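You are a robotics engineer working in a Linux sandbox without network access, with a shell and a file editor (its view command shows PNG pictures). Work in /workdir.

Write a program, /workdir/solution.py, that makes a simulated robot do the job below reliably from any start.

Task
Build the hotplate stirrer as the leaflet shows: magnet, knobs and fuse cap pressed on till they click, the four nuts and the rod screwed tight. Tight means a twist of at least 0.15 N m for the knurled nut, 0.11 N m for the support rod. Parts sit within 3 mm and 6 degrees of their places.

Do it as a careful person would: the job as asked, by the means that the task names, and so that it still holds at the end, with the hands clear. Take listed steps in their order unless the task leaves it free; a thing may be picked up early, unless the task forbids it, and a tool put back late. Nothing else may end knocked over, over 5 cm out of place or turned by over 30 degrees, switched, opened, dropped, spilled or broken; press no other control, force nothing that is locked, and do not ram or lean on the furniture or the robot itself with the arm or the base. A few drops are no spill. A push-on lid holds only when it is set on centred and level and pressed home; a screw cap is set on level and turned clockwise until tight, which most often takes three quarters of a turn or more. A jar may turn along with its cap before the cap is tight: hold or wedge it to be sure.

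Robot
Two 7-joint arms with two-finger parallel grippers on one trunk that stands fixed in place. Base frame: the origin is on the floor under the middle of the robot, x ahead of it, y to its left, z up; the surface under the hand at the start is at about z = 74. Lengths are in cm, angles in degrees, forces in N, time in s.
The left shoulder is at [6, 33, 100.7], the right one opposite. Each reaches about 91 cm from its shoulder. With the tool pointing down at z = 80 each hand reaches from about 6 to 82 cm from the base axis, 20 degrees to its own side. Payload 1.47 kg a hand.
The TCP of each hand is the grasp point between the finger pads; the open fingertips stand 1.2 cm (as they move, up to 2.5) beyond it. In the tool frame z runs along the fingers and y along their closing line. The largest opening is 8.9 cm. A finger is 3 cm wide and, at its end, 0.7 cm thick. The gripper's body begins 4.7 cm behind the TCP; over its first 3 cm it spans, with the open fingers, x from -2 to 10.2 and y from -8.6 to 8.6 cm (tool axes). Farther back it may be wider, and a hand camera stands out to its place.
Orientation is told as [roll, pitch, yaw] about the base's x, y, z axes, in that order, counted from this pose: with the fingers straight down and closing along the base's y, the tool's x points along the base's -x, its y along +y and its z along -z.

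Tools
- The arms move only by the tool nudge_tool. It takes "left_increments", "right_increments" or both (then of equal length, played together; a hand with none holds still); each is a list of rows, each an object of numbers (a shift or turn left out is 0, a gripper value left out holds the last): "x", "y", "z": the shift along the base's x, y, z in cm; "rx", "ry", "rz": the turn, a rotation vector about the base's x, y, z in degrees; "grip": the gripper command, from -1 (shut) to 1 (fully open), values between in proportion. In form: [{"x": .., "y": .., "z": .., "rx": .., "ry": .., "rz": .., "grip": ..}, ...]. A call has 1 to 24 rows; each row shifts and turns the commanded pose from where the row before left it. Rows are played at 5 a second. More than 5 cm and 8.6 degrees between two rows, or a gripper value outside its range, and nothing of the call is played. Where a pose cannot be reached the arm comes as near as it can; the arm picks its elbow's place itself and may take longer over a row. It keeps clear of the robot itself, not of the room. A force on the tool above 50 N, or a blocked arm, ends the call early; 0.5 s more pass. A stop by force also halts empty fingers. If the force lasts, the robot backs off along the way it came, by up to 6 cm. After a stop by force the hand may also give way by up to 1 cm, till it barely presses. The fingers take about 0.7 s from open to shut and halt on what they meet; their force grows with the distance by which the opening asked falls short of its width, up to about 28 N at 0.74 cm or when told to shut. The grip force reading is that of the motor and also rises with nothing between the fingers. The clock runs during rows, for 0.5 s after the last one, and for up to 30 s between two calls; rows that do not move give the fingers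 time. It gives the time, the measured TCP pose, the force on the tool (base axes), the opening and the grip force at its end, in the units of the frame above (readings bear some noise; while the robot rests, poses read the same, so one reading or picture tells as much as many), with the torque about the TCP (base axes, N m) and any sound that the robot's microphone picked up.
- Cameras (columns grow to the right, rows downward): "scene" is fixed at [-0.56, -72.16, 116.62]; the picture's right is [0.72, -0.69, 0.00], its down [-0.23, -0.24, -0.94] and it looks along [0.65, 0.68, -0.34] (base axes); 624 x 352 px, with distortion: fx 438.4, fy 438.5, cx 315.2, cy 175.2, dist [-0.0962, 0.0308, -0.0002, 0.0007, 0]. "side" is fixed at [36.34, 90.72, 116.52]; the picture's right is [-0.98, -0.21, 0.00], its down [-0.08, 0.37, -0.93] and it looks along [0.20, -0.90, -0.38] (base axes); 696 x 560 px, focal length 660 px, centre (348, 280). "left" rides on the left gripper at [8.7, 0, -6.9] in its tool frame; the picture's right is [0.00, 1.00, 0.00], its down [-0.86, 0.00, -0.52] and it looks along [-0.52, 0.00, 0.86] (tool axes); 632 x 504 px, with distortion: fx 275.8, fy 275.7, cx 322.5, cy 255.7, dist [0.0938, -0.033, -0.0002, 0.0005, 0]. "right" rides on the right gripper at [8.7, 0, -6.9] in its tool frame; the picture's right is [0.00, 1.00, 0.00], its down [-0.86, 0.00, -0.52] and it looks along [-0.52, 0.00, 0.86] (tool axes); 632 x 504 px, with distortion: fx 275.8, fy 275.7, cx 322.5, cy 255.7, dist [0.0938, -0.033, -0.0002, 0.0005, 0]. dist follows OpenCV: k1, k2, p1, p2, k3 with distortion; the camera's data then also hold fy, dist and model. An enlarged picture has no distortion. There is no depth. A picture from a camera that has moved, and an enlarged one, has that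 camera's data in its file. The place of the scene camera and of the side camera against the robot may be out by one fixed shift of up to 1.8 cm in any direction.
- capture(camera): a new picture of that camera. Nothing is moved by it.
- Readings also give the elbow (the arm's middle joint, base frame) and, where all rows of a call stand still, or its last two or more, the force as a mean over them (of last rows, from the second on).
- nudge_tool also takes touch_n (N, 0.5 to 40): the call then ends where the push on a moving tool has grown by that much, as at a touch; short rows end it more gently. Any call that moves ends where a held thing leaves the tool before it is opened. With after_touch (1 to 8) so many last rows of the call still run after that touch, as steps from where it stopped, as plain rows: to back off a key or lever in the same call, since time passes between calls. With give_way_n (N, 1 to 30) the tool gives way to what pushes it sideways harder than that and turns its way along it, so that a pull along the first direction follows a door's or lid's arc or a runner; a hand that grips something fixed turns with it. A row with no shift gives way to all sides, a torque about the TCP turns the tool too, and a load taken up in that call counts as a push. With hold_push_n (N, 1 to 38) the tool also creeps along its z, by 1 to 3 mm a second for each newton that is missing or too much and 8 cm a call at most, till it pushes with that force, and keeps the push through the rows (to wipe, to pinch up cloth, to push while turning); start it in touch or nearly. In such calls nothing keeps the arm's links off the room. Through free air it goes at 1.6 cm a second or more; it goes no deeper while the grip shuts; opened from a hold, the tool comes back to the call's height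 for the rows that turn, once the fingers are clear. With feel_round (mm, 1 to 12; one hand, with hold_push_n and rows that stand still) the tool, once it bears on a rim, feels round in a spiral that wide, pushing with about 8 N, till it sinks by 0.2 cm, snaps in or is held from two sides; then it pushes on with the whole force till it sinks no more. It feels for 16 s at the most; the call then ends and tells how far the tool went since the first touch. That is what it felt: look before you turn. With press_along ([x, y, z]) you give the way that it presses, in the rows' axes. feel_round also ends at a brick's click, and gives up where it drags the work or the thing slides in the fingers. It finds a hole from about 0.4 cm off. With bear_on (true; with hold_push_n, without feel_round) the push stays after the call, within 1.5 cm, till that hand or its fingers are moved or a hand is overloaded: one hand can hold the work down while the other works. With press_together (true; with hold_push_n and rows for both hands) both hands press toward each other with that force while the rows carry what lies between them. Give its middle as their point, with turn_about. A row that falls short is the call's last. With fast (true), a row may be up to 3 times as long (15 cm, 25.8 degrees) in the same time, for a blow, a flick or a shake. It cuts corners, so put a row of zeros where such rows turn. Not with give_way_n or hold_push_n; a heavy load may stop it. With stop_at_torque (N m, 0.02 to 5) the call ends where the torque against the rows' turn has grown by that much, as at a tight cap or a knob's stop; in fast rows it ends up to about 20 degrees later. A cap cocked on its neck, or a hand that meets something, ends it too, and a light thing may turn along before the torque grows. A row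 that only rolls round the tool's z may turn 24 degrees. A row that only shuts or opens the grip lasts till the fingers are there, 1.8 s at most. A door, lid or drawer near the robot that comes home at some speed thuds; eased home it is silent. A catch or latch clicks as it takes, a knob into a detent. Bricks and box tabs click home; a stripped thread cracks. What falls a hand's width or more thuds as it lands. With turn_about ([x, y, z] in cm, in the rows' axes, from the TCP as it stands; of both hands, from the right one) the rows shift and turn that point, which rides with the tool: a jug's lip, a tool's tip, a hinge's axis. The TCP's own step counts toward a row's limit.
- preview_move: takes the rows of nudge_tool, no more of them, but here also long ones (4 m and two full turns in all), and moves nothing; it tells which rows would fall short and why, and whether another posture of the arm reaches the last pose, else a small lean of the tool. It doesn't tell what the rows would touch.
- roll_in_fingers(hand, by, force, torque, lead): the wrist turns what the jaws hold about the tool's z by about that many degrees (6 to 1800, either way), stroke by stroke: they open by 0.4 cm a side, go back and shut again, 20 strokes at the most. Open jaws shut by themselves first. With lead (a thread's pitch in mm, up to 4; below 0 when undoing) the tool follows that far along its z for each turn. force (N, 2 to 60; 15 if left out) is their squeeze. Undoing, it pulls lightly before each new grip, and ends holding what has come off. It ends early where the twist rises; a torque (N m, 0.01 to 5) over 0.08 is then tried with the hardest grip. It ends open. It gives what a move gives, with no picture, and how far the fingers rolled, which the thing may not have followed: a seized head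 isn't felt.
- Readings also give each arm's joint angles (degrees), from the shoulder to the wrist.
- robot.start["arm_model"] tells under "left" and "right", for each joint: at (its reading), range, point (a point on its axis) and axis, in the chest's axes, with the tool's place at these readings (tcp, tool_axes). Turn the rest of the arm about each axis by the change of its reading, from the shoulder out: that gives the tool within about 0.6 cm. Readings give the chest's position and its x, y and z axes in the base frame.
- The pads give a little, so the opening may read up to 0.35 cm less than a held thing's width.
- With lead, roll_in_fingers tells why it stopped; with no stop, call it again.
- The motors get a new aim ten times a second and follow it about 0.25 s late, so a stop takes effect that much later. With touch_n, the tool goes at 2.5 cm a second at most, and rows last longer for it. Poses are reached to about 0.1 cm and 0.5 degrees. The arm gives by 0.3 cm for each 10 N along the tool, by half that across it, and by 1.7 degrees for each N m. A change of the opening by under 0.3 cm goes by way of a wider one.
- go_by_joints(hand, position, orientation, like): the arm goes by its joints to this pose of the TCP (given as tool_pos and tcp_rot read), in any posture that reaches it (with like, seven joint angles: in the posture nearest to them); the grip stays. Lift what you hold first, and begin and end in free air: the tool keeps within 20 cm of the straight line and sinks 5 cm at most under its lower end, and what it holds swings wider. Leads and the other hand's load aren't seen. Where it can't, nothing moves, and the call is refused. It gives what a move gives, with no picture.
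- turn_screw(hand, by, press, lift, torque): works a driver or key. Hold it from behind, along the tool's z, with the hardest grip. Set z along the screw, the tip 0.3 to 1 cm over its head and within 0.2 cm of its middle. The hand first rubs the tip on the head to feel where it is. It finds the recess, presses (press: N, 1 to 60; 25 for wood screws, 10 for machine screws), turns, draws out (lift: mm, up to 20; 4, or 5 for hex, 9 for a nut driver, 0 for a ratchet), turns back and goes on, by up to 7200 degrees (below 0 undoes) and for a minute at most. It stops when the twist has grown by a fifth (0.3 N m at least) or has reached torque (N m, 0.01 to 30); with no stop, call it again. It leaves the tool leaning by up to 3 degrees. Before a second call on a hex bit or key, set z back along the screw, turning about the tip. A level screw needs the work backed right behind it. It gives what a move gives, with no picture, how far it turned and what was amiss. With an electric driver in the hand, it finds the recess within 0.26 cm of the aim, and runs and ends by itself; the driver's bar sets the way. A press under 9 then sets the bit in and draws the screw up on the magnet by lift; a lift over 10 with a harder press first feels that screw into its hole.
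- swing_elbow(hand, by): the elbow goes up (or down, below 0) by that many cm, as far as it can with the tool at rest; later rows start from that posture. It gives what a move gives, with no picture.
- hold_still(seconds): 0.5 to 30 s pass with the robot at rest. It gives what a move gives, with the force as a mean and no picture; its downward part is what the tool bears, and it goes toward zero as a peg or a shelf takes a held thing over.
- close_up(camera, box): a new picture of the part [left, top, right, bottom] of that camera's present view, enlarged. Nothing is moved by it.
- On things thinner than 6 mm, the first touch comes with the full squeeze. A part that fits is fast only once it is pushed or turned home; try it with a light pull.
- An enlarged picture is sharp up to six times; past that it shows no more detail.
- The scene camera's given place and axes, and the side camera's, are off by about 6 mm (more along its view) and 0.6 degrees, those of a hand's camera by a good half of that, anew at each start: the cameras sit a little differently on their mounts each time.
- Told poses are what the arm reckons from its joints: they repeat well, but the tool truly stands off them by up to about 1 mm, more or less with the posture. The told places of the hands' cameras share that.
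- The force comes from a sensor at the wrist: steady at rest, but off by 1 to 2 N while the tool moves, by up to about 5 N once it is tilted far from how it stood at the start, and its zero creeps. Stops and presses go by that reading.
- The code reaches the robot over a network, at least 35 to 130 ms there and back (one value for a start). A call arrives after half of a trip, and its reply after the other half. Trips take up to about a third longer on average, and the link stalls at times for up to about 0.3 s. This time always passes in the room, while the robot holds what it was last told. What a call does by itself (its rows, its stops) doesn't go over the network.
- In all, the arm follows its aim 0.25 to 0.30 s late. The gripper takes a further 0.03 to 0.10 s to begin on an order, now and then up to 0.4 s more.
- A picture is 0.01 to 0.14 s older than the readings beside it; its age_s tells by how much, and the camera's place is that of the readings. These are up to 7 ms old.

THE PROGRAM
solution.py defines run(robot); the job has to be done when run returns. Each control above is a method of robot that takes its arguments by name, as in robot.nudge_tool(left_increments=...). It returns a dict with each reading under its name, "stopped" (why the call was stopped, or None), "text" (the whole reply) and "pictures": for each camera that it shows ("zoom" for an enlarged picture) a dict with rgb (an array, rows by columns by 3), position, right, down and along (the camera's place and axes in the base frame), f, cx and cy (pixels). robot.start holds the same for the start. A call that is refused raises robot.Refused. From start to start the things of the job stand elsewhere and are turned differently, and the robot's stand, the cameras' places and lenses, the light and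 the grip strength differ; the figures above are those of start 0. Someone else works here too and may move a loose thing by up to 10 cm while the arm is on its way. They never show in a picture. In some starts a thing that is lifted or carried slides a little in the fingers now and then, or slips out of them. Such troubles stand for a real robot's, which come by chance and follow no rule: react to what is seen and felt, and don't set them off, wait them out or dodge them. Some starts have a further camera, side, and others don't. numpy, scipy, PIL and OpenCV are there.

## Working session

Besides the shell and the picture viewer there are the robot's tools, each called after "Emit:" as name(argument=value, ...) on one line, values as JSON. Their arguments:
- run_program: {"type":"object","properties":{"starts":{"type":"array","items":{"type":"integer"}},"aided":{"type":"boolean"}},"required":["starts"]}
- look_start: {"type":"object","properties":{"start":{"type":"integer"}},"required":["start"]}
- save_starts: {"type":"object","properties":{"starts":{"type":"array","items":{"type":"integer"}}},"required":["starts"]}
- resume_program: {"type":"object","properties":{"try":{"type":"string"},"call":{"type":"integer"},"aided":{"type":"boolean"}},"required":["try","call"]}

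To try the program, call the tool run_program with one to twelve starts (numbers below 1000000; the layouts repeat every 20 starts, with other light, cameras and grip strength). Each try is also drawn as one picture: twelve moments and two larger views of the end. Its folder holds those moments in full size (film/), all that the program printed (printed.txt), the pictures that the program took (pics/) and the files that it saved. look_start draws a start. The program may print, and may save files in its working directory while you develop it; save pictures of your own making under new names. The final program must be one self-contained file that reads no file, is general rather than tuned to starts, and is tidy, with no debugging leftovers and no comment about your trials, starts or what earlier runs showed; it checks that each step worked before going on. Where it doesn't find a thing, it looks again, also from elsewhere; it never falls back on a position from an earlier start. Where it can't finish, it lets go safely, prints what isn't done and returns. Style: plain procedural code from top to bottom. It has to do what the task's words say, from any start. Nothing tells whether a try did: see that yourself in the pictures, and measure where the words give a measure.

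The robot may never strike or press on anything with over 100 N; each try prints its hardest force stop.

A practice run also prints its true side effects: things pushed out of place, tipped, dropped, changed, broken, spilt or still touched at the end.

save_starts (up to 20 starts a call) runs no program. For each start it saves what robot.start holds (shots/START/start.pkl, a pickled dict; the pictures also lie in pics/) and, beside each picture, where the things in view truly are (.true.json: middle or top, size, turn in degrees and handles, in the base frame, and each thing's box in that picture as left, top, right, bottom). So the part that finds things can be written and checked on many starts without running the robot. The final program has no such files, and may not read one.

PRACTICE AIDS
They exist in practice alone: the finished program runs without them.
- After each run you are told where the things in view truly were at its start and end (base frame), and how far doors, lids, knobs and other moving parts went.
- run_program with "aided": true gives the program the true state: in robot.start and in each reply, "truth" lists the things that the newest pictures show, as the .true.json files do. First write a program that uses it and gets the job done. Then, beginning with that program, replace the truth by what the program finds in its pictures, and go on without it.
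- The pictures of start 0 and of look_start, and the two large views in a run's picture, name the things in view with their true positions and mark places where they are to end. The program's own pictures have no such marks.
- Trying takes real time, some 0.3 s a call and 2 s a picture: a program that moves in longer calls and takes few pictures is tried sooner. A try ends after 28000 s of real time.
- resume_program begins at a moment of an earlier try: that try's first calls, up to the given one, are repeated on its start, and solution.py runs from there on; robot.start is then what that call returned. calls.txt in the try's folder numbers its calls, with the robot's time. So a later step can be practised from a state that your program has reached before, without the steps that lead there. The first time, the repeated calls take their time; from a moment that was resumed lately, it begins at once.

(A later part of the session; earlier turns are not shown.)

```bash
cd /workdir; cat src/90_job.py
```

```text
# ---------------------------------------------------------------- the job

# The steps in the leaflet's order. Each has a kind, the x, y and z of its foot in the housing once it is home,
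# the z at which it first meets its seat, and the force with which it is pushed there.
STEPS = [('fuse', 11.31, -5, 5.8, 8.0, 4), ('board', -9.0, 0, 3.6, 4.5, 6), ('motor', 2.11, 0, 1.4, 2.3, 8),
         ('cap', 11.31, -5, 7.5, 9.0, 16), ('panel', -8.9, 0, 5.8, 7.4, 5), ('magnet', 2.11, 0, 4.6, 5.55, 12),
         ('red knob', -9.6, 4.62, 6.2, 7.4, 16), ('blue knob', -9.6, -4.62, 6.2, 7.4, 16),
         ('shield', 2.11, 0, 5.8, 9.33, 4), *[('spacer', x, y, 5.95, 9.33, 4) for x, y in STUDS],
         ('heater', 2.11, 0, 7.95, 9.33, 6), *[('nut', x, y, 8.3, 9.33, 4) for x, y in STUDS],
         ('top', 2.11, 0, TOP_FOOT, 9.33, 4), ('rod', 11.31, 5, 5.8, 7.1, 4)]
CLICKING = ('cap', 'magnet', 'red knob', 'blue knob')


def new_job(robot):
    start = robot.start
    job = dict(robot=robot, read={}, things=[], hand='left', held=None, trying=None, clicked=False, housing_astray=True,
               setbacks=0, surveys=0, drags=0, failed=[], mistaken=[], tint={})
    note(job, start)
    job['shoulder'] = {hand: np.array(start['chest position']) + [6, 33 * side, 0] for hand, side in SIDE.items()}
    job['lens'] = {hand: start['pictures'][hand] for hand in SIDE}
    job['camera'] = {hand: np.linalg.inv(tool_of(job, hand)) @ make_view(job['lens'][hand])['camera'] for hand in SIDE}
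    job['camera_error'] = {hand: np.eye(4) for hand in SIDE}
    job['certainty'] = {hand: np.diag(1 / np.r_[0.07, 0.07, 0.05, np.radians([0.25] * 3)] ** 2) for hand in SIDE}
    job['calibrated'] = {hand: 0.0 for hand in SIDE}
    return job


def seat_of(job, step, z=None):
    return things_of(job, 'housing')[0]['pose'] @ pose_of([step[1], step[2], step[3] if z is None else z])


def squared_up(kind, pose, seat):
    """A seat's pose, turned as nearly like a thing's pose as the thing's symmetry allows."""
    own = heading(pose[:3, 0] + np.cross(pose[:3, 1], [0, 0, 1]))
    return flat_pose(*seat[:3, 3], own + (wrapped(heading(seat[:3, 0]) - own, SYMMETRY[kind]) if kind in SYMMETRY else 0))


def is_at(kind, pose, seat, above=0.25, aside=0.5):
    """Whether a thing stands square on a seat, or at most some way above and beside it."""
    turned = np.linalg.norm(turn_vector(squared_up(kind, pose, seat)[:3, :3] @ pose[:3, :3].T))
    return gap(pose[:3, 3], seat[:3, 3]) < aside and -0.4 < pose[2, 3] - seat[2, 3] < above and turned < 5


def set_housing(job):
    """Drags the housing by its divider to where the arms reach all its seats. Tells whether it stands there."""
    housing = fetch(job, 'housing')
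    place = housing_place(job)
    shut = any('seat' in panel for panel in things_of(job, 'panel'))
    if gap(place[:3, 3], housing['pose'][:3, 3]) < 0.9 + 0.5 * job['drags'] or job['drags'] > 4 or shut:
        # The other hand measures it too, which teaches that hand how its camera sits.
        return inspect(job, housing, [OTHER[job['hand']]])
    if any(len(things_of(job, kind)) < count for kind, count in COUNTS.items()):
        survey(job)
    for thing in in_the_way(job, place):
        if not inspect(job, thing):
            return False
        set_aside(job, thing, ['right'], [dict(housing, pose=place)])
    job['drags'] += 1
    move = plan(job, housing, grasps_of('housing', 35), [(0, place)])
    if move is None:
        raise RuntimeError('the housing cannot be taken')
    pick(job, housing, move)
    shift = place[:3, 3] - housing['pose'][:3, 3]
    shift_by(job, move['hand'], shift * (1 + 0.6 / np.linalg.norm(shift)), 0.6, touch_n=30)
    let_go(job)
    return False


def put_in(job, step, put):
    """Brings the held thing over its seat, lowers it and pushes it as deep as it goes without turning."""
    kind, _, _, foot, rim, push = step
    held, hand = job['held'], job['hand']
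    foot = THREADS[kind][0] if kind in THREADS else foot
    rise = max(rim, 5.0) + 1.2 - foot
    travel(job, hand, shifted(put, [0, 0, rise]))
    for trust in (0.2, 0, 0):
        check_hold(job)
        track_housing(job, hand, trust)
        seat = squared_up(kind, held['thing']['pose'], seat_of(job, step, foot))
        put = seat @ np.linalg.inv(held['pose'])
        settle(job, hand, shifted(put, [0, 0, rise]), held['pose'][:3, 3])
        if not move_to(job, hand, shifted(put, [0, 0, rim - foot + 0.5]), 0.4, touch_n=4):
            settle(job, hand, shifted(put, [0, 0, rim - foot + 0.5]), held['pose'][:3, 3])
            shift_by(job, hand, [0, 0, foot - rim - 0.75], 0.12, touch_n=2.5)
        margin = min(0.6 * (rim - foot), max(0.3, 0.2 * (rim - foot)))
        feel = dict(feel_round=3) if held['thing']['pose'][2, 3] > seat[2, 3] + margin else {}
        play(job, hand, [{}] * 5, hold_push_n=push, press_along=[0, 0, -1], **feel)
        if held['thing']['pose'][2, 3] < seat[2, 3] + margin or (kind in CLICKING and job['clicked']):
            return
        shift_by(job, hand, [0, 0, seat[2, 3] + rise - held['thing']['pose'][2, 3]], 0.5, touch_n=9)
    raise RuntimeError(f'the {kind} does not go into its seat')


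def press_home(job, step):
    """Presses on a thing with shut fingers till it clicks."""
    kind = step[0]
    top = seat_of(job, step, step[3] + BOUNDS[kind][5] + tip_reach(0))
    options = [(0, pose @ pose_of([0, 0, 0], DOWN)) for pose in like_poses('cap', top)]
    for hand in sorted(SIDE, key=lambda hand: hand != job['hand']):
        tool = best_tool(job, hand, options, 100, hand_points(0), [thing for thing in job['things'] if thing['kind'] != kind], 9)[1]
        if tool is not None:
            take_turn(job, hand)
            travel(job, hand, shifted(tool, [0, 0, 2]), 0)
            shift_by(job, hand, [0, 0, -2.3], 0.12, touch_n=3)
            for force in (15, 28):
                if not job['clicked']:
                    play(job, hand, [{}] * 6, hold_push_n=force)
            shift_by(job, hand, [0, 0, 4], 1.0)
            return
    raise RuntimeError(f'no hand reaches the {kind}')


def seen_home(job, thing, step):
    """Whether a thing sits in its seat, as seen from where the hand is or else from two sides."""
    kind = thing['kind']
    seat = squared_up(kind, thing['pose'], seat_of(job, step))
    thing['pose'] = seat
    if kind == 'top':
        return inspect(job, thing) and is_at(kind, thing['pose'], seat, 0.4, 0.9) and tilt_of(thing['pose']) < 2
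    view = look(job, job['hand'], middle_of(kind, seat), np.linalg.norm(BOUNDS[kind][1::2] * [1, 1, 0.5]) + 1.5, thing)
    pose, support = fit([view], SHAPES[kind], seat, [0.05, 0.05, 0.4, 1, 1, 1], 0.25)
    return (support > 0.5 and is_at(kind, pose, seat)) or (inspect(job, thing) and is_at(kind, thing['pose'], seat))


def build_in(job, step):
    """One go at a step. Tells whether the step is done."""
    kind = step[0]
    thing = fetch(job, kind)
    home, seat = seat_of(job, step), seat_of(job, step, THREADS[kind][0] if kind in THREADS else None)
    started = is_at(kind, thing['pose'], home, seat[2, 3] - home[2, 3] + 0.25)
    job['clicked'] = job['clicked'] and started
    if kind == 'top':
        carry_top(job, thing, seat)
    elif kind in THREADS or not started:
        grasps = grasps_of(kind, 0 if kind in (*CLICKING, *THREADS, 'shield', 'heater') else 35)
        move = plan(job, thing, grasps, [(0, pose) for pose in like_poses(kind, seat) if pose[2, 2] > 0])
        if move is None and kind in ON_MAT:
            raise RuntimeError(f'no hand can bring the {kind} to its seat')
        if move is None or (move['cost'] > 6 and not thing.get('set_aside') and kind not in ON_MAT):
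            set_aside(job, thing, [hand for hand in SIDE if reach_over(job, hand, seat[:3, 3] + [0, 0, 5]) > 1.5] or SIDE)
            return False
        pick(job, thing, move)
        if not started:
            lift(job)
            put_in(job, step, move['put'])
        if kind in THREADS:
            screw_down(job, seat_of(job, step))
            thing['pose'][2, 3] = home[2, 3]
            tighten_nut(job) if kind == 'nut' else tighten_rod(job, thing)
        let_go(job)
    job['trying'] = None
    if not seen_home(job, thing, step):
        raise RuntimeError(f'the {kind} is not in its seat')
    if kind in CLICKING and not job['clicked']:
        press_home(job, step)
    if kind == 'top':
        centre_top(job, thing)
    thing['seat'] = np.linalg.inv(things_of(job, 'housing')[0]['pose']) @ squared_up(kind, thing['pose'], seat_of(job, step))
    job['clicked'] = False
    return True


def persevere(job, step):
    """Goes at a step, with the housing in place, till it is done or has failed too often."""
    failures = (RuntimeError, job['robot'].Refused)
    troubled = False
    for _ in range(16):
        try:
            if troubled:
                recover(job)
            troubled = False
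            if job['housing_astray']:
                job['housing_astray'] = not set_housing(job)
            elif build_in(job, step):
                return
        except failures as trouble:
            print('setback:', trouble)
            troubled = True
    raise LookupError(f'the {step[0]} could not be built in')


def run(robot):
    job = new_job(robot)
    for done, step in enumerate(STEPS):
        try:
            persevere(job, step)
        except LookupError as trouble:
            print(f'Stopped: {trouble}. Not done:', ', '.join(step[0] for step in STEPS[done:]))
            break
    for hand in SIDE:
        try:
            if held_by(job, hand):
                recover(job)
            park(job, hand)
        except (RuntimeError, robot.Refused) as trouble:
            print(f'The {hand} hand is not clear:', trouble)
```

```bash
cd /workdir; cat src/40_room.py
```

```text
# ---------------------------------------------------------------- reach and room

SIDE = {'left': 1, 'right': -1}
OTHER = {'left': 'right', 'right': 'left'}
DOWN = np.diag([-1.0, 1.0, -1.0])
ARM_LENGTH, WRIST_OFFSET, HAND_LENGTH = 64.9, 7.6, 24.7


def wrist_of(job, hand, tool):
    """The middle of the wrist, which stands off the tool's axis toward the shoulder."""
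    shoulder = local(tool, job['shoulder'][hand])
    return carry(tool, WRIST_OFFSET * direction(heading(shoulder)) - [0, 0, HAND_LENGTH])


def spare_reach(job, hand, tool):
    """By how much the arm could stretch further; below 0 where it is too short, too folded or too far across the trunk."""
    arm = wrist_of(job, hand, tool) - job['shoulder'][hand]
    return min(ARM_LENGTH - np.linalg.norm(arm), np.linalg.norm(arm) - 18, (75 + SIDE[hand] * heading(arm)) / 3)


def winding(job, hand, tool):
    """How far the last joint is turned: between its stops near 5 and 355, where the camera is toward the shoulder."""
    return SIDE[hand] * heading(local(tool, job['shoulder'][hand])) % 360


def pointing_down(job, hand, position, wound, lean=0.0):
    """A tool pose with a given winding, leaning away from the shoulder."""
    away = heading(position - job['shoulder'][hand])
    return pose_of(position, turn(-lean * direction(away + 90)) @ turn([0, 0, away + SIDE[hand] * wound]) @ DOWN)


def surface(shape, step, margin):
    """Points on the solids of a shape, each with the margin that it needs as a fourth number."""
    ticks = lambda a, b: np.linspace(a, b, 2 + int((b - a) / step))
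    points = []
    for x0, x1, y0, y1, z0, z1 in shape.get('blocks', ()):
        grid = np.stack(np.meshgrid(ticks(x0, x1), ticks(y0, y1), ticks(z0, z1)), -1).reshape(-1, 3)
        points += list(grid[((grid == [x0, y0, z0]) | (grid == [x1, y1, z1])).any(1)])
    for x, y, radius, z0, z1 in shape.get('posts', ()):
        points += [radius * direction(way) + [x, y, z] for way in range(0, 360, 30) for z in ticks(z0, z1)]
    return np.column_stack([points, np.full(len(points), margin)])


def hand_points(width):
    """Points all over a hand at an opening, in the tool frame."""
    blocks = finger_shape(width)['blocks']
    wrist = [[0, 0, -z, 5.2] for z in range(15, 28, 2)]
    return np.vstack([surface(dict(blocks=blocks[0::4] + blocks[1::4]), 0.45, 0.07),
                      surface(dict(blocks=blocks[2::4] + blocks[3::4]), 0.9, 0.3),
                      surface(dict(blocks=HAND_BLOCKS), 1.3, 0.7), wrist])


def distance_to(shape, points):
    """How far points, given in the frame of a shape, lie outside its solids."""
    overs = [np.maximum(np.array(block[0::2]) - points, points - block[1::2]) for block in shape.get('blocks', ())]
    overs += [np.column_stack([gap(points.T, (x, y)) - radius, np.maximum(z0 - points[:, 2], points[:, 2] - z1)])
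              for x, y, radius, z0, z1 in shape.get('posts', ())]
    return np.min([np.linalg.norm(np.maximum(over, 0), axis=1) + np.minimum(over.max(1), 0) for over in overs], 0)


def room_at(things, points, margins):
    """How much room each point has to the table and the things, beyond its margin; 2 cm at the most."""
    room = np.minimum(points[:, 2] - TABLE - margins, 2.0)
    for thing in things:
        shape, inner = SHAPES[thing['kind']], local(thing['pose'], points)
        bounds = BOUNDS[thing['kind']]
        near = np.maximum(bounds[0::2] - inner, inner - bounds[1::2]).max(1) < margins + 2
        if near.any():
            room[near] = np.minimum(room[near], distance_to(shape, inner[near]) - margins[near])
    return room


def arm_room(job, hand, tool, points, things):
    """The room of points given in the tool frame, and of the forearm."""
    wrist = wrist_of(job, hand, tool)
    along = job['shoulder'][hand] + [0, 0, 10] - wrist
    forearm = wrist + np.outer(np.arange(0, 30, 3), along / np.linalg.norm(along))
    return room_at(things, np.vstack([carry(tool, points[:, :3]), forearm]), np.r_[points[:, 3], np.full(len(forearm), 5.5)])


def ground_at(job, places):
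    """The height of the table or of the mats, with all that is fixed on them, under each place."""
    heights = np.full(len(places), TABLE)
    for thing in things_of(job, 'plates mat', 'parts mat', 'tray'):
        shape, (x, y, _) = SHAPES[thing['kind']], local(thing['pose'], places).T
        for x0, x1, y0, y1, _, top in shape['blocks'] + [(a - r, a + r, b - r, b + r, 0, z) for a, b, r, _, z in shape.get('posts', ())]:
            heights = np.maximum(heights, (TABLE + top) * ((x > x0) & (x < x1) & (y > y0) & (y < y1)))
    return heights


def things_of(job, *kinds):
    return [thing for thing in job['things'] if thing['kind'] in kinds]


def all_but(job, subject):
    return [thing for thing in job['things'] if thing is not subject]
```

```bash
cd /workdir; cat src/70_handle.py
```

```text
# ---------------------------------------------------------------- surveying

# How many there are of each kind, in the order in which they are told apart best.
COUNTS = {'housing': 1, 'top': 1, 'shield': 1, 'heater': 1, 'rod': 1, 'fuse': 1, 'board': 1, 'panel': 1, 'magnet': 1,
          'motor': 1, 'red knob': 1, 'blue knob': 1, 'nut': 4, 'cap': 1, 'spacer': 4}

# Two rounds of lookouts for the left hand, mirrored for the right: x, y, z, lean and winding.
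LOOKOUTS = [[(38, 23, 104, 0, 15), (60, 23, 104, 0, 15), (60, 23, 104, 25, 15)],
            [(48, 44, 102, 0, 15), (76, 33, 101, 35, 15), (44, 6, 102, 0, 40), (68, 12, 104, 25, 170)]]


def calibrate(job, hand):
    """Finds how a hand's camera sits on its mount, from the open fingers in its picture."""
    view = make_view(job['robot'].close_up(camera=hand, box=[130, 270, 510, 504])['pictures']['zoom'])
    error, support = camera_error(dict(view, camera=job['camera'][hand]), width_of(job, hand))
    if support > job['calibrated'][hand]:
        job['camera_error'][hand], job['calibrated'][hand] = error, support


def survey(job):
    """Looks over the table with both hands, from new places each time, and lists the things that are not known yet."""
    rounds = job['surveys']
    job['surveys'] += 1
    views = []
    for hand in SIDE:
        take_turn(job, hand)
        own = []
        for x, y, z, lean, wound in LOOKOUTS[rounds % 2]:
            aside = 5 * direction(100 * rounds) * (rounds > 1)
            travel(job, hand, within_reach(job, hand, pointing_down(job, hand, [x, y * SIDE[hand], z] + aside, wound, lean)), 8.88)
            if job['calibrated'][hand] < 0.6:
                calibrate(job, hand)
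            own.append(look(job, hand))
        tint = job['tint'].setdefault(hand, table_tint(own))
        for view in own:
            sort_colours(view, tint)
            view['hidden_by'] = view['hidden_by'][:1]
        views += own
    if not things_of(job, 'plates mat') or not things_of(job, 'parts mat'):
        job['chart'] = chart_of(views)
        job['things'] += [thing for thing in find_furniture(views, job['chart']) if not things_of(job, thing['kind'])]
    for kind, count in COUNTS.items():
        missing = count - len(things_of(job, kind))
        if missing > 0:
            found = [(merit - 0.4 * sum(gap(pose[:3, 3], place) < 2 for place in job['mistaken']), pose)
                     for merit, pose in sightings(views, kind, job['things'])]
            job['things'] += [dict(kind=kind, pose=pose) for pose in best_of(found, missing)]


def set_pose(job, thing, pose):
    """Notes where a thing is. What is built into the housing moves with it."""
    thing['pose'] = pose
    for other in job['things']:
        if thing['kind'] == 'housing' and 'seat' in other:
            other['pose'] = pose @ other['seat']


def plausible(job, views, kind, pose):
    """Whether a fit can be the thing itself, and not just like edges of something else."""
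    if kind == 'top':
        pixels = project(views[0], carry(pose, [[x, y, BOUNDS['top'][5]] for x in range(-4, 5) for y in range(-4, 5)]))[0]
        dark, light = np.percentile(sample(views[0]['lab'], pixels[None])[0, :, 0], [20, 80])
        return dark > max(40, 0.8 * light)
    lures = things_of(job, 'leaflet', 'rod') if kind != 'rod' else []
    return pose[2, 3] > TABLE - 1 and room_at(lures, middle_of(kind, pose)[None], np.zeros(1))[0] > 0.3


def forget(job, thing):
    job['things'] = all_but(job, thing)
    job['mistaken'].append(middle_of(thing['kind'], thing['pose']))


def grounded(job, views, kind, pose):
    """The pose of a level thing, set down on what it stands on. Where that is sure, the camera's seat is learnt too."""
    x0, x1, y0, y1 = BOUNDS[kind][:4] + [-0.4, 0.4, -0.4, 0.4]
    levels = np.unique(ground_at(job, carry(pose, [[x, y, 0] for x in (x0, 0, x1) for y in (y0, 0, y1)])))
    near = 0.5 if len(levels) == 1 else 0.29
    if kind in ('rod', 'fuse') and levels.max() > TABLE + MAT:
        levels, near = [TABLE + MAT], 3.0
    rise = min(np.subtract(levels, pose[2, 3]), key=abs)
    if abs(rise) > near:
        return pose
    if near != 0.5 or kind in ON_MAT:
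        return fit(views, SHAPES[kind], shifted(pose, [0, 0, rise]), [0.3, 0.3, 0.001, 0.01, 0.01, 2], 0.2)[0]
    hand = job['hand']
    pose, job['certainty'][hand] = fit_with_camera(views, SHAPES[kind], shifted(pose, [0, 0, rise]), job['certainty'][hand])
    job['camera_error'][hand] = np.linalg.solve(views[0]['tool'] @ job['camera'][hand], views[0]['camera'])
    return pose


def inspect(job, thing, hands=SIDE):
    """Measures a thing from near by, from two sides. Forgets it, and tells so, if it is not there."""
    kind = thing['kind']
    middle, radius = middle_of(kind, thing['pose']), np.linalg.norm(BOUNDS[kind][1::2] * [1, 1, 0.5])
    distance = float(np.clip(9 + radius, 11, 18))
    span = min(7.0, 2.0 + radius) if thing.pop('fallen', False) else 2.0
    hands = sorted(SIDE, key=lambda hand: (hand not in hands, max(60, gap(middle, job['shoulder'][hand])) + 3 * (hand != job['hand'])))
    hand, tools = next(((hand, tools) for hand in hands if len(tools := viewpoints(job, hand, thing, distance)) == 2), (None, ()))
    views = []
    for tool in tools:
        take_turn(job, hand)
        travel(job, hand, tool)
        views.append(look(job, hand, middle, radius + span + 0.5, thing))
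    job['views'] = views
    pose, support = measure(views, kind, middle, span) if views else (None, 0)
    if support > (0.4 if kind == 'housing' else 0.5) and plausible(job, views, kind, pose):
        pose = grounded(job, views, kind, pose) if tilt_of(pose) < 0.5 else pose
        set_pose(job, thing, right_way_round(views, kind, pose, thing['pose']) if kind in ONE_WAY_UP else pose)
        return True
    forget(job, thing)
    return False


def fetch(job, kind):
    """A loose thing of a kind, freshly measured; the one last handled comes first."""
    for searches in range(5):
        if searches:
            survey(job)
        loose = [thing for thing in things_of(job, kind) if 'seat' not in thing]
        for thing in sorted(loose, key=lambda thing: (not thing.get('handled'), thing['pose'][0, 3])):
            thing['goes'] = thing.get('goes', 0) + 1
            if thing['goes'] > 3 and 'felt' not in thing and kind in ('spacer', 'nut', 'cap'):
                forget(job, thing)
            elif inspect(job, thing):
                return thing
    raise LookupError(f'no {kind} was found')


def track_housing(job, hand, trust):
    """Measures the housing anew from where the hand is. Its last pose is preferred by some share of the edges."""
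    housing, slack = things_of(job, 'housing')[0], [0.3, 0.3, 0.001, 0.001, 0.001, 1.5]
    view = look(job, hand, subject=housing)
    pose, support = fit([view], SHAPES['housing'], housing['pose'], slack, 0.25)
    turned = [housing['pose'] @ flat_pose(0, 0, 0, yaw) for yaw in np.arange(-4, 4.1, 0.5)]
    other = best_fit([view], SHAPES['housing'], best_of(scan(view, SHAPES['housing'], turned, 1.2, 0.12), 3), slack, 0.25)
    if other[1] > support + trust * (support > 0.5):
        pose, support = other
    if support < 0.4:
        job['housing_astray'] = True
        raise RuntimeError('the housing is not where it was')
    set_pose(job, housing, pose)


# ---------------------------------------------------------------- handling

def pick(job, thing, move):
    """Shuts the fingers on a thing, as a planned move says."""
    hand, take, grasp = move['hand'], move['take'], move['grasp']
    take_turn(job, hand)
    job['trying'] = (hand, take)
    ready = within_reach(job, hand, take @ pose_of([0, 0, -6.5 if thing['kind'] == 'rod' else -3.5]))
    travel(job, hand, ready, grasp['opening'])
    settle(job, hand, ready)
    thing['handled'] = True
    touched = move_to(job, hand, take, 0.35, touch_n=4)
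    if touched and off_by(tool_of(job, hand), take) < 1.0:
        play(job, hand, [grip_row(grasp['width'] + 0.3)])
        touched = move_to(job, hand, take, 0.2, touch_n=4)
    if touched:
        raise RuntimeError(f"the fingers met something at the {thing['kind']}")
    settle(job, hand, take)
    play(job, hand, [grip_row(0)])
    if not -0.45 < width_of(job, hand) - grasp['width'] < 0.25 or width_of(job, hand) < 0.02:
        raise RuntimeError(f"the fingers missed the {thing['kind']}")
    job['held'] = dict(hand=hand, thing=thing, pose=np.linalg.inv(grasp['pose']), width=width_of(job, hand))
    job['held']['origin'] = take @ job['held']['pose']
    thing['felt'] = True
    job['trying'] = (hand, move['put'])


def lift(job):
    held = job['held']
    if shift_by(job, held['hand'], [0, 0, 2.0], 0.4, touch_n=9):
        let_go(job)
        raise RuntimeError(f"the {held['thing']['kind']} is caught")


def let_go(job):
    """Opens the fingers a little and draws them back."""
    hand = job['hand']
    kind = job['held']['thing']['kind'] if job['held'] else None
    job['held'] = None
    play(job, hand, [grip_row(width_of(job, hand) + (1.5 if kind in ('shield', 'housing') else LOOSE))])
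    move_to(job, hand, within_reach(job, hand, tool_of(job, hand) @ pose_of([0, 0, -6.5 if kind == 'rod' else -4])), 1.0)


def set_down(job, put):
    """Lowers the held thing till the tool is at a pose, or till it touches, and lets go."""
    hand = job['hand']
    travel(job, hand, shifted(put, [0, 0, 2.0]))
    settle(job, hand, shifted(put, [0, 0, 2.0]))
    shift_by(job, hand, [0, 0, -2.05], 0.15, touch_n=3)
    if job['held']['thing']['kind'] in ('rod', 'fuse') and tool_of(job, hand)[2, 3] > put[2, 3] + 0.4:
        play(job, hand, [{}] * 5, hold_push_n=4, press_along=[0, 0, -1], feel_round=3)
    let_go(job)


def set_aside(job, thing, hands, shunned=()):
    """Stands a thing upright on a free place, where one of the hands can take it from above."""
    kind, places = thing['kind'], free_places(job, thing, hands, list(shunned))
    lying = [(cost, centred(kind, carry(pose, [0, 0, BOUNDS[kind][1]]), pose[:3, :3] @ turn([0, 90, 0]))) for cost, pose in places]
    on_head = tilt_of(thing['pose']) > 130
    if on_head:
        # What stands on its head gets only as far as its side in one go.
        thing['pose'] = end_for_end(kind, thing['pose'])
        places = [(cost + 2 * drop, shifted(pose, [0, 0, drop])) for cost, pose in lying for drop in (0, 0.6, 1.2)]
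    move = plan(job, thing, grasps_of(kind, 55, 1.2 if kind == 'nut' else 0.55), places)
    if move is None and kind not in SYMMETRY and tilt_of(thing['pose']) > 50:
        # What lies too awkwardly to be stood up is first laid down anew, with its top toward the robot.
        places = [(cost, pose) for cost, pose in lying if pose[0, 2] < -0.4 and pose[:3, 2] @ thing['pose'][:3, 2] < 0.8]
        move = plan(job, thing, end_grasps(kind), [(cost, like) for cost, pose in places for like in like_poses(kind, pose)])
    if move is None:
        raise RuntimeError(f'the {kind} cannot be taken where it is')
    pick(job, thing, move)
    lift(job)
    set_down(job, move['put'])
    thing['set_aside'] = True
    if on_head:
        thing['pose'] = end_for_end(kind, thing['pose'])


def check_hold(job):
    """Measures how the held thing sits in the fingers."""
    held = job['held']
    kind, tool = held['thing']['kind'], tool_of(job, held['hand'])
    shape, guess = SHAPES[kind], tool @ held['pose']
    view = look(job, held['hand'], middle_of(kind, guess), np.linalg.norm(BOUNDS[kind][1::2] * [1, 1, 0.5]) + 1.5, held['thing'])
    swivel = 3.0 if kind in SYMMETRY else 1.0 if kind == 'rod' else 0.2
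    pose, support = fit([view], shape, guess, [0.15, 0.05, 0.04, swivel, swivel, swivel], 0.7 if kind == 'shield' else 0.2, tool[:3, :3])
    slid = [(tool @ pose_of([x, 0, z + 2], turn([0, swing, 0])) @ pose_of([0, 0, -2]) @ held['pose'])
            for x, z, swing in product((-0.3, 0, 0.3), (0, 0.3, 0.6, 1.0), (-14, -7, 0, 7, 14))]
    for guess in best_of(scan(view, shape, slid, 0.1, 0.1), 3) if support < 0.65 else ():
        other, other_support = fit([view], shape, guess, [0.3, 0.05, 0.3, swivel, 6, swivel], 0.2, tool[:3, :3])
        if other_support > support + 0.12:
            pose, support = other, other_support
    if support < 0.35:
        raise RuntimeError(f'the {kind} is not seen in the fingers')
    held['thing']['pose'], held['pose'] = pose, np.linalg.inv(tool) @ pose


def recover(job):
    """After a setback: puts back what is held, or else draws the hand back."""
    job['setbacks'] += 1
    if job['trying']:
        job['failed'].append(job['trying'])
    job['trying'] = None
    if job['held']:
        set_down(job, job['held']['origin'] @ np.linalg.inv(job['held']['pose']))
    else:
        let_go(job)
```

```bash
cd /workdir; tail -30 runs/029_start1013/trace.txt | cut -c1-220; grep -n -i "rod" runs/029_start1013/trace.txt | head -20 | cut -c1-220
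```

```text
[854 1541 4322]    . nudge 9  l [63.84, 26.28, 103.98] [-0.2, 0.2, 8.7] F[0.3, 0.9, -1.2] T[-0.12, 0.05, -0.01] w8.87/0 q[9, 22, -3, 77, 1, 82, -165]  
[856 1542 4325]    . nudge 5  l [63.8, 26.15, 104.09] [-6.9, -23.9, 9.8] F[0.6, -0.1, -1.3] T[0.01, 0.0, 0.0] w8.87/0 q[9, 2, -3, 111, 0, 42, -165]  
[858 1546 4330]    . nudge 12  l [56.79, 56.69, 103.99] [-0.2, -0.3, 54.8] F[0.4, 0.9, -0.9] T[-0.13, 0.07, -0.01] w8.87/0 q[-10, 17, -18, 84, 5, 79, -154]  
[859 1552 4336]    . nudge 24  r [43.61, -23.97, 104.04] [0.2, -0.2, -16.8] F[-0.1, 0.5, -0.6] T[-0.09, -0.02, 0.02] w8.87/0 q[37, -20, -20, 123, -7, 75, -144]  
[860 1553 4338]    . nudge 4  r [41.91, -19.87, 103.99] [-0.1, -0.4, 5.5] F[-0.2, 0.3, -1.2] T[-0.07, -0.02, 0.02] w8.87/0 q[42, -20, -19, 124, -7, 75, -159]  
[862 1556 4342]    . nudge 9  r [63.76, -19.73, 103.95] [-0.1, 0.2, -2.2] F[-0.4, 0.7, -1.4] T[-0.12, -0.05, 0.01] w8.87/0 q[31, 26, -25, 73, 11, 84, -171]  
[864 1557 4345]    . nudge 5  r [63.82, -19.77, 104.05] [7.2, -24.0, -3.9] F[-0.4, 0.9, -1.1] T[-0.13, -0.09, -0.06] w8.87/0 q[37, 5, -25, 109, 4, 42, -167]  
[865 1557 4346] survey plates mat(64,26) parts mat(65,-31) tray(92,52) tray(92,-58) leaflet(90,-8) housing(55,-3) rod(61,13) calibrated {'left': np.float32(0.9767442), 'right': np.float32(1.0)} cpu 1.6
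[866 1562 4351]    . nudge 14  r [56.81, -56.74, 104.07] [0.0, -0.1, -54.8] F[-0.1, 0.3, -1.0] T[-0.07, -0.01, 0.02] w8.87/0 q[11, 22, -46, 84, 15, 81, -160]  
[867 1565 4355]    . nudge 16  l [60.72, 12.93, 102.45] [0.3, -0.1, -0.2] F[0.2, 0.9, -1.2] T[-0.13, 0.03, 0.0] w8.87/0 q[18, 21, 2, 80, -1, 79, -159]  
[869 1568 4359]    . nudge 10  l [60.68, 12.99, 102.58] [-0.1, 0.2, 59.9] F[0.2, 1.1, -1.2] T[-0.17, 0.03, -0.01] w8.87/0 q[23, 21, -4, 80, 2, 79, -101]  
[870 1568 4360] inspect #99 rod [60.18 12.31 87.88] yaw -0.0 tilt 0.0 support 0.26 moved [-0.52 -0.6   3.38] 
[870 1568 4360] forget rod
[871 1572 4364]    . nudge 14  l [44.23, 47.12, 102.02] [-0.1, -0.3, 35.6] F[0.1, 0.9, -1.0] T[-0.13, 0.03, 0.0] w8.87/0 q[7, -15, -25, 123, -7, 71, -159]  
[873 1575 4368]    . nudge 12  l [72.19, 36.23, 100.99] [-9.9, -33.3, 20.7] F[0.8, 0.0, -1.4] T[0.0, -0.01, 0.02] w8.87/0 q[13, 15, -17, 106, 9, 25, -171]  
[875 1579 4373]    . nudge 15  l [40.02, 9.2, 102.03] [-0.3, -0.1, 5.2] F[0.4, 0.7, -1.1] T[-0.12, 0.05, 0.0] w8.87/0 q[35, -12, 0, 121, 0, 71, -140]  
[877 1584 4379]    . nudge 21  l [64.3, 15.3, 104.06] [-4.4, 24.5, 152.0] F[0.2, 0.2, -1.3] T[-0.05, -0.07, -0.01] w8.87/0 q[21, 8, -4, 105, 1, 43, -11]  
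[879 1588 4386]    . nudge 16  l [56.75, 56.65, 103.95] [0.1, 0.1, -165.1] F[0.2, 0.8, -0.8] T[-0.12, 0.02, 0.0] w8.87/0 q[-1, 18, -29, 84, 9, 80, -16]  
[880 1591 4389]    . nudge 8  r [44.15, -40.79, 102.03] [0.0, -0.2, -26.8] F[-0.4, 0.4, -1.2] T[-0.06, -0.07, 0.01] w8.87/0 q[29, -22, -35, 126, -13, 73, -153]  
[882 1594 4394]    . nudge 12  r [72.26, -29.75, 101.0] [10.1, -33.4, -14.9] F[-0.8, 1.2, -1.0] T[-0.17, -0.14, -0.12] w8.87/0 q[29, 17, -28, 105, 16, 26, -176]  
[884 1598 4399]    . nudge 15  r [40.11, -2.7, 102.07] [0.1, -0.2, 1.4] F[-0.2, 0.5, -1.0] T[-0.09, -0.03, 0.01] w8.87/0 q[53, -4, -11, 113, -1, 71, -139]  
[886 1603 4406]    . nudge 22  r [64.39, -8.85, 103.9] [4.5, 24.6, -146.6] F[-0.2, 0.8, -0.9] T[-0.12, -0.05, -0.04] w8.87/0 q[45, 13, -25, 100, 8, 44, -15]  
[887 1603 4408] survey plates mat(64,26) parts mat(65,-31) tray(92,52) tray(92,-58) leaflet(90,-8) housing(55,-3) rod(60,13) calibrated {'left': np.float32(0.9767442), 'right': np.float32(1.0)} cpu 2.3
[888 1608 4413]    . nudge 18  r [56.7, -56.65, 104.08] [0.1, 0.1, 165.3] F[-0.6, 0.8, -1.0] T[-0.13, -0.08, 0.01] w8.87/0 q[12, 22, -46, 84, 15, 81, -20]  
[889 1612 4417]    . nudge 16  l [60.35, 12.65, 102.24] [-0.3, -0.1, 149.5] F[0.2, 0.8, -0.8] T[-0.11, 0.03, 0.0] w8.87/0 q[25, 21, -6, 81, 2, 78, -11]  
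[891 1615 4421]    . nudge 9  l [60.41, 12.65, 102.13] [0.0, -0.2, 89.3] F[0.1, 0.8, -1.2] T[-0.12, 0.02, 0.0] w8.87/0 q[18, 21, 3, 81, -1, 78, -70]  
[892 1615 4423] inspect #100 rod [61.53 11.87 88.83] yaw -0.0 tilt 0.0 support 0.25 moved [ 1.12 -0.81  4.63] 
[892 1615 4423] forget rod
[892 1615 4423] TROUBLE in build_in LookupError('no rod was found')
[893 1619 4427]    . nudge 16  l [56.86, 56.71, 103.93] [0.2, 0.2, 134.7] F[0.4, 0.9, -0.8] T[-0.13, 0.07, -0.01] w8.87/0 q[-7, 18, -22, 84, 7, 80, -75]  
13:[18 27 145] survey plates mat(64,26) parts mat(65,-31) tray(92,52) tray(92,-58) leaflet(90,-8) housing(62,-2) top(73,18) shield(55,34) heater(72,35) rod(59,13) fuse(61,21) board(67,-38) panel(76,-38) magnet(60,-22) mo
28:[40 105 292] survey plates mat(64,26) parts mat(65,-31) tray(92,52) tray(92,-58) leaflet(90,-8) housing(62,-2) top(73,18) shield(55,34) heater(72,35) rod(59,13) fuse(61,21) board(67,-38) panel(76,-38) magnet(60,-22) m
963:[803 1442 4189] build_in ('rod', 11.31, 5, 5.8, 7.1, 4)
966:[807 1448 4200] inspect #96 rod [59.98 12.55 86.17] yaw 0.0 tilt 0.0 support 0.30 moved [ 0.59 -0.34  1.16] 
967:[807 1448 4200] forget rod
976:[821 1472 4236] survey plates mat(64,26) parts mat(65,-31) tray(92,52) tray(92,-58) leaflet(90,-8) housing(55,-3) rod(60,13) calibrated {'left': np.float32(0.9767442), 'right': np.float32(1.0)} cpu 1.6
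980:[826 1482 4249] inspect #97 rod [60.54 12.92 83.58] yaw -0.0 tilt 0.0 support 0.50 moved [ 0.17  0.09 -1.65] 
981:[826 1482 4249] forget rod
995:[846 1523 4300] survey plates mat(64,26) parts mat(65,-31) tray(92,52) tray(92,-58) leaflet(90,-8) housing(55,-3) rod(60,13) calibrated {'left': np.float32(0.9767442), 'right': np.float32(1.0)} cpu 2.4
999:[851 1534 4314] inspect #98 rod [60.26 12.62 84.02] yaw 0.0 tilt 0.0 support 0.29 moved [-0.13 -0.53 -0.98] 
1000:[851 1534 4314] forget rod
1009:[865 1557 4346] survey plates mat(64,26) parts mat(65,-31) tray(92,52) tray(92,-58) leaflet(90,-8) housing(55,-3) rod(61,13) calibrated {'left': np.float32(0.9767442), 'right': np.float32(1.0)} cpu 1.6
1013:[870 1568 4360] inspect #99 rod [60.18 12.31 87.88] yaw -0.0 tilt 0.0 support 0.26 moved [-0.52 -0.6   3.38] 
1014:[870 1568 4360] forget rod
1024:[887 1603 4408] survey plates mat(64,26) parts mat(65,-31) tray(92,52) tray(92,-58) leaflet(90,-8) housing(55,-3) rod(60,13) calibrated {'left': np.float32(0.9767442), 'right': np.float32(1.0)} cpu 2.3
1028:[892 1615 4423] inspect #100 rod [61.53 11.87 88.83] yaw -0.0 tilt 0.0 support 0.25 moved [ 1.12 -0.81  4.63] 
1029:[892 1615 4423] forget rod
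1030:[892 1615 4423] TROUBLE in build_in LookupError('no rod was found')
```

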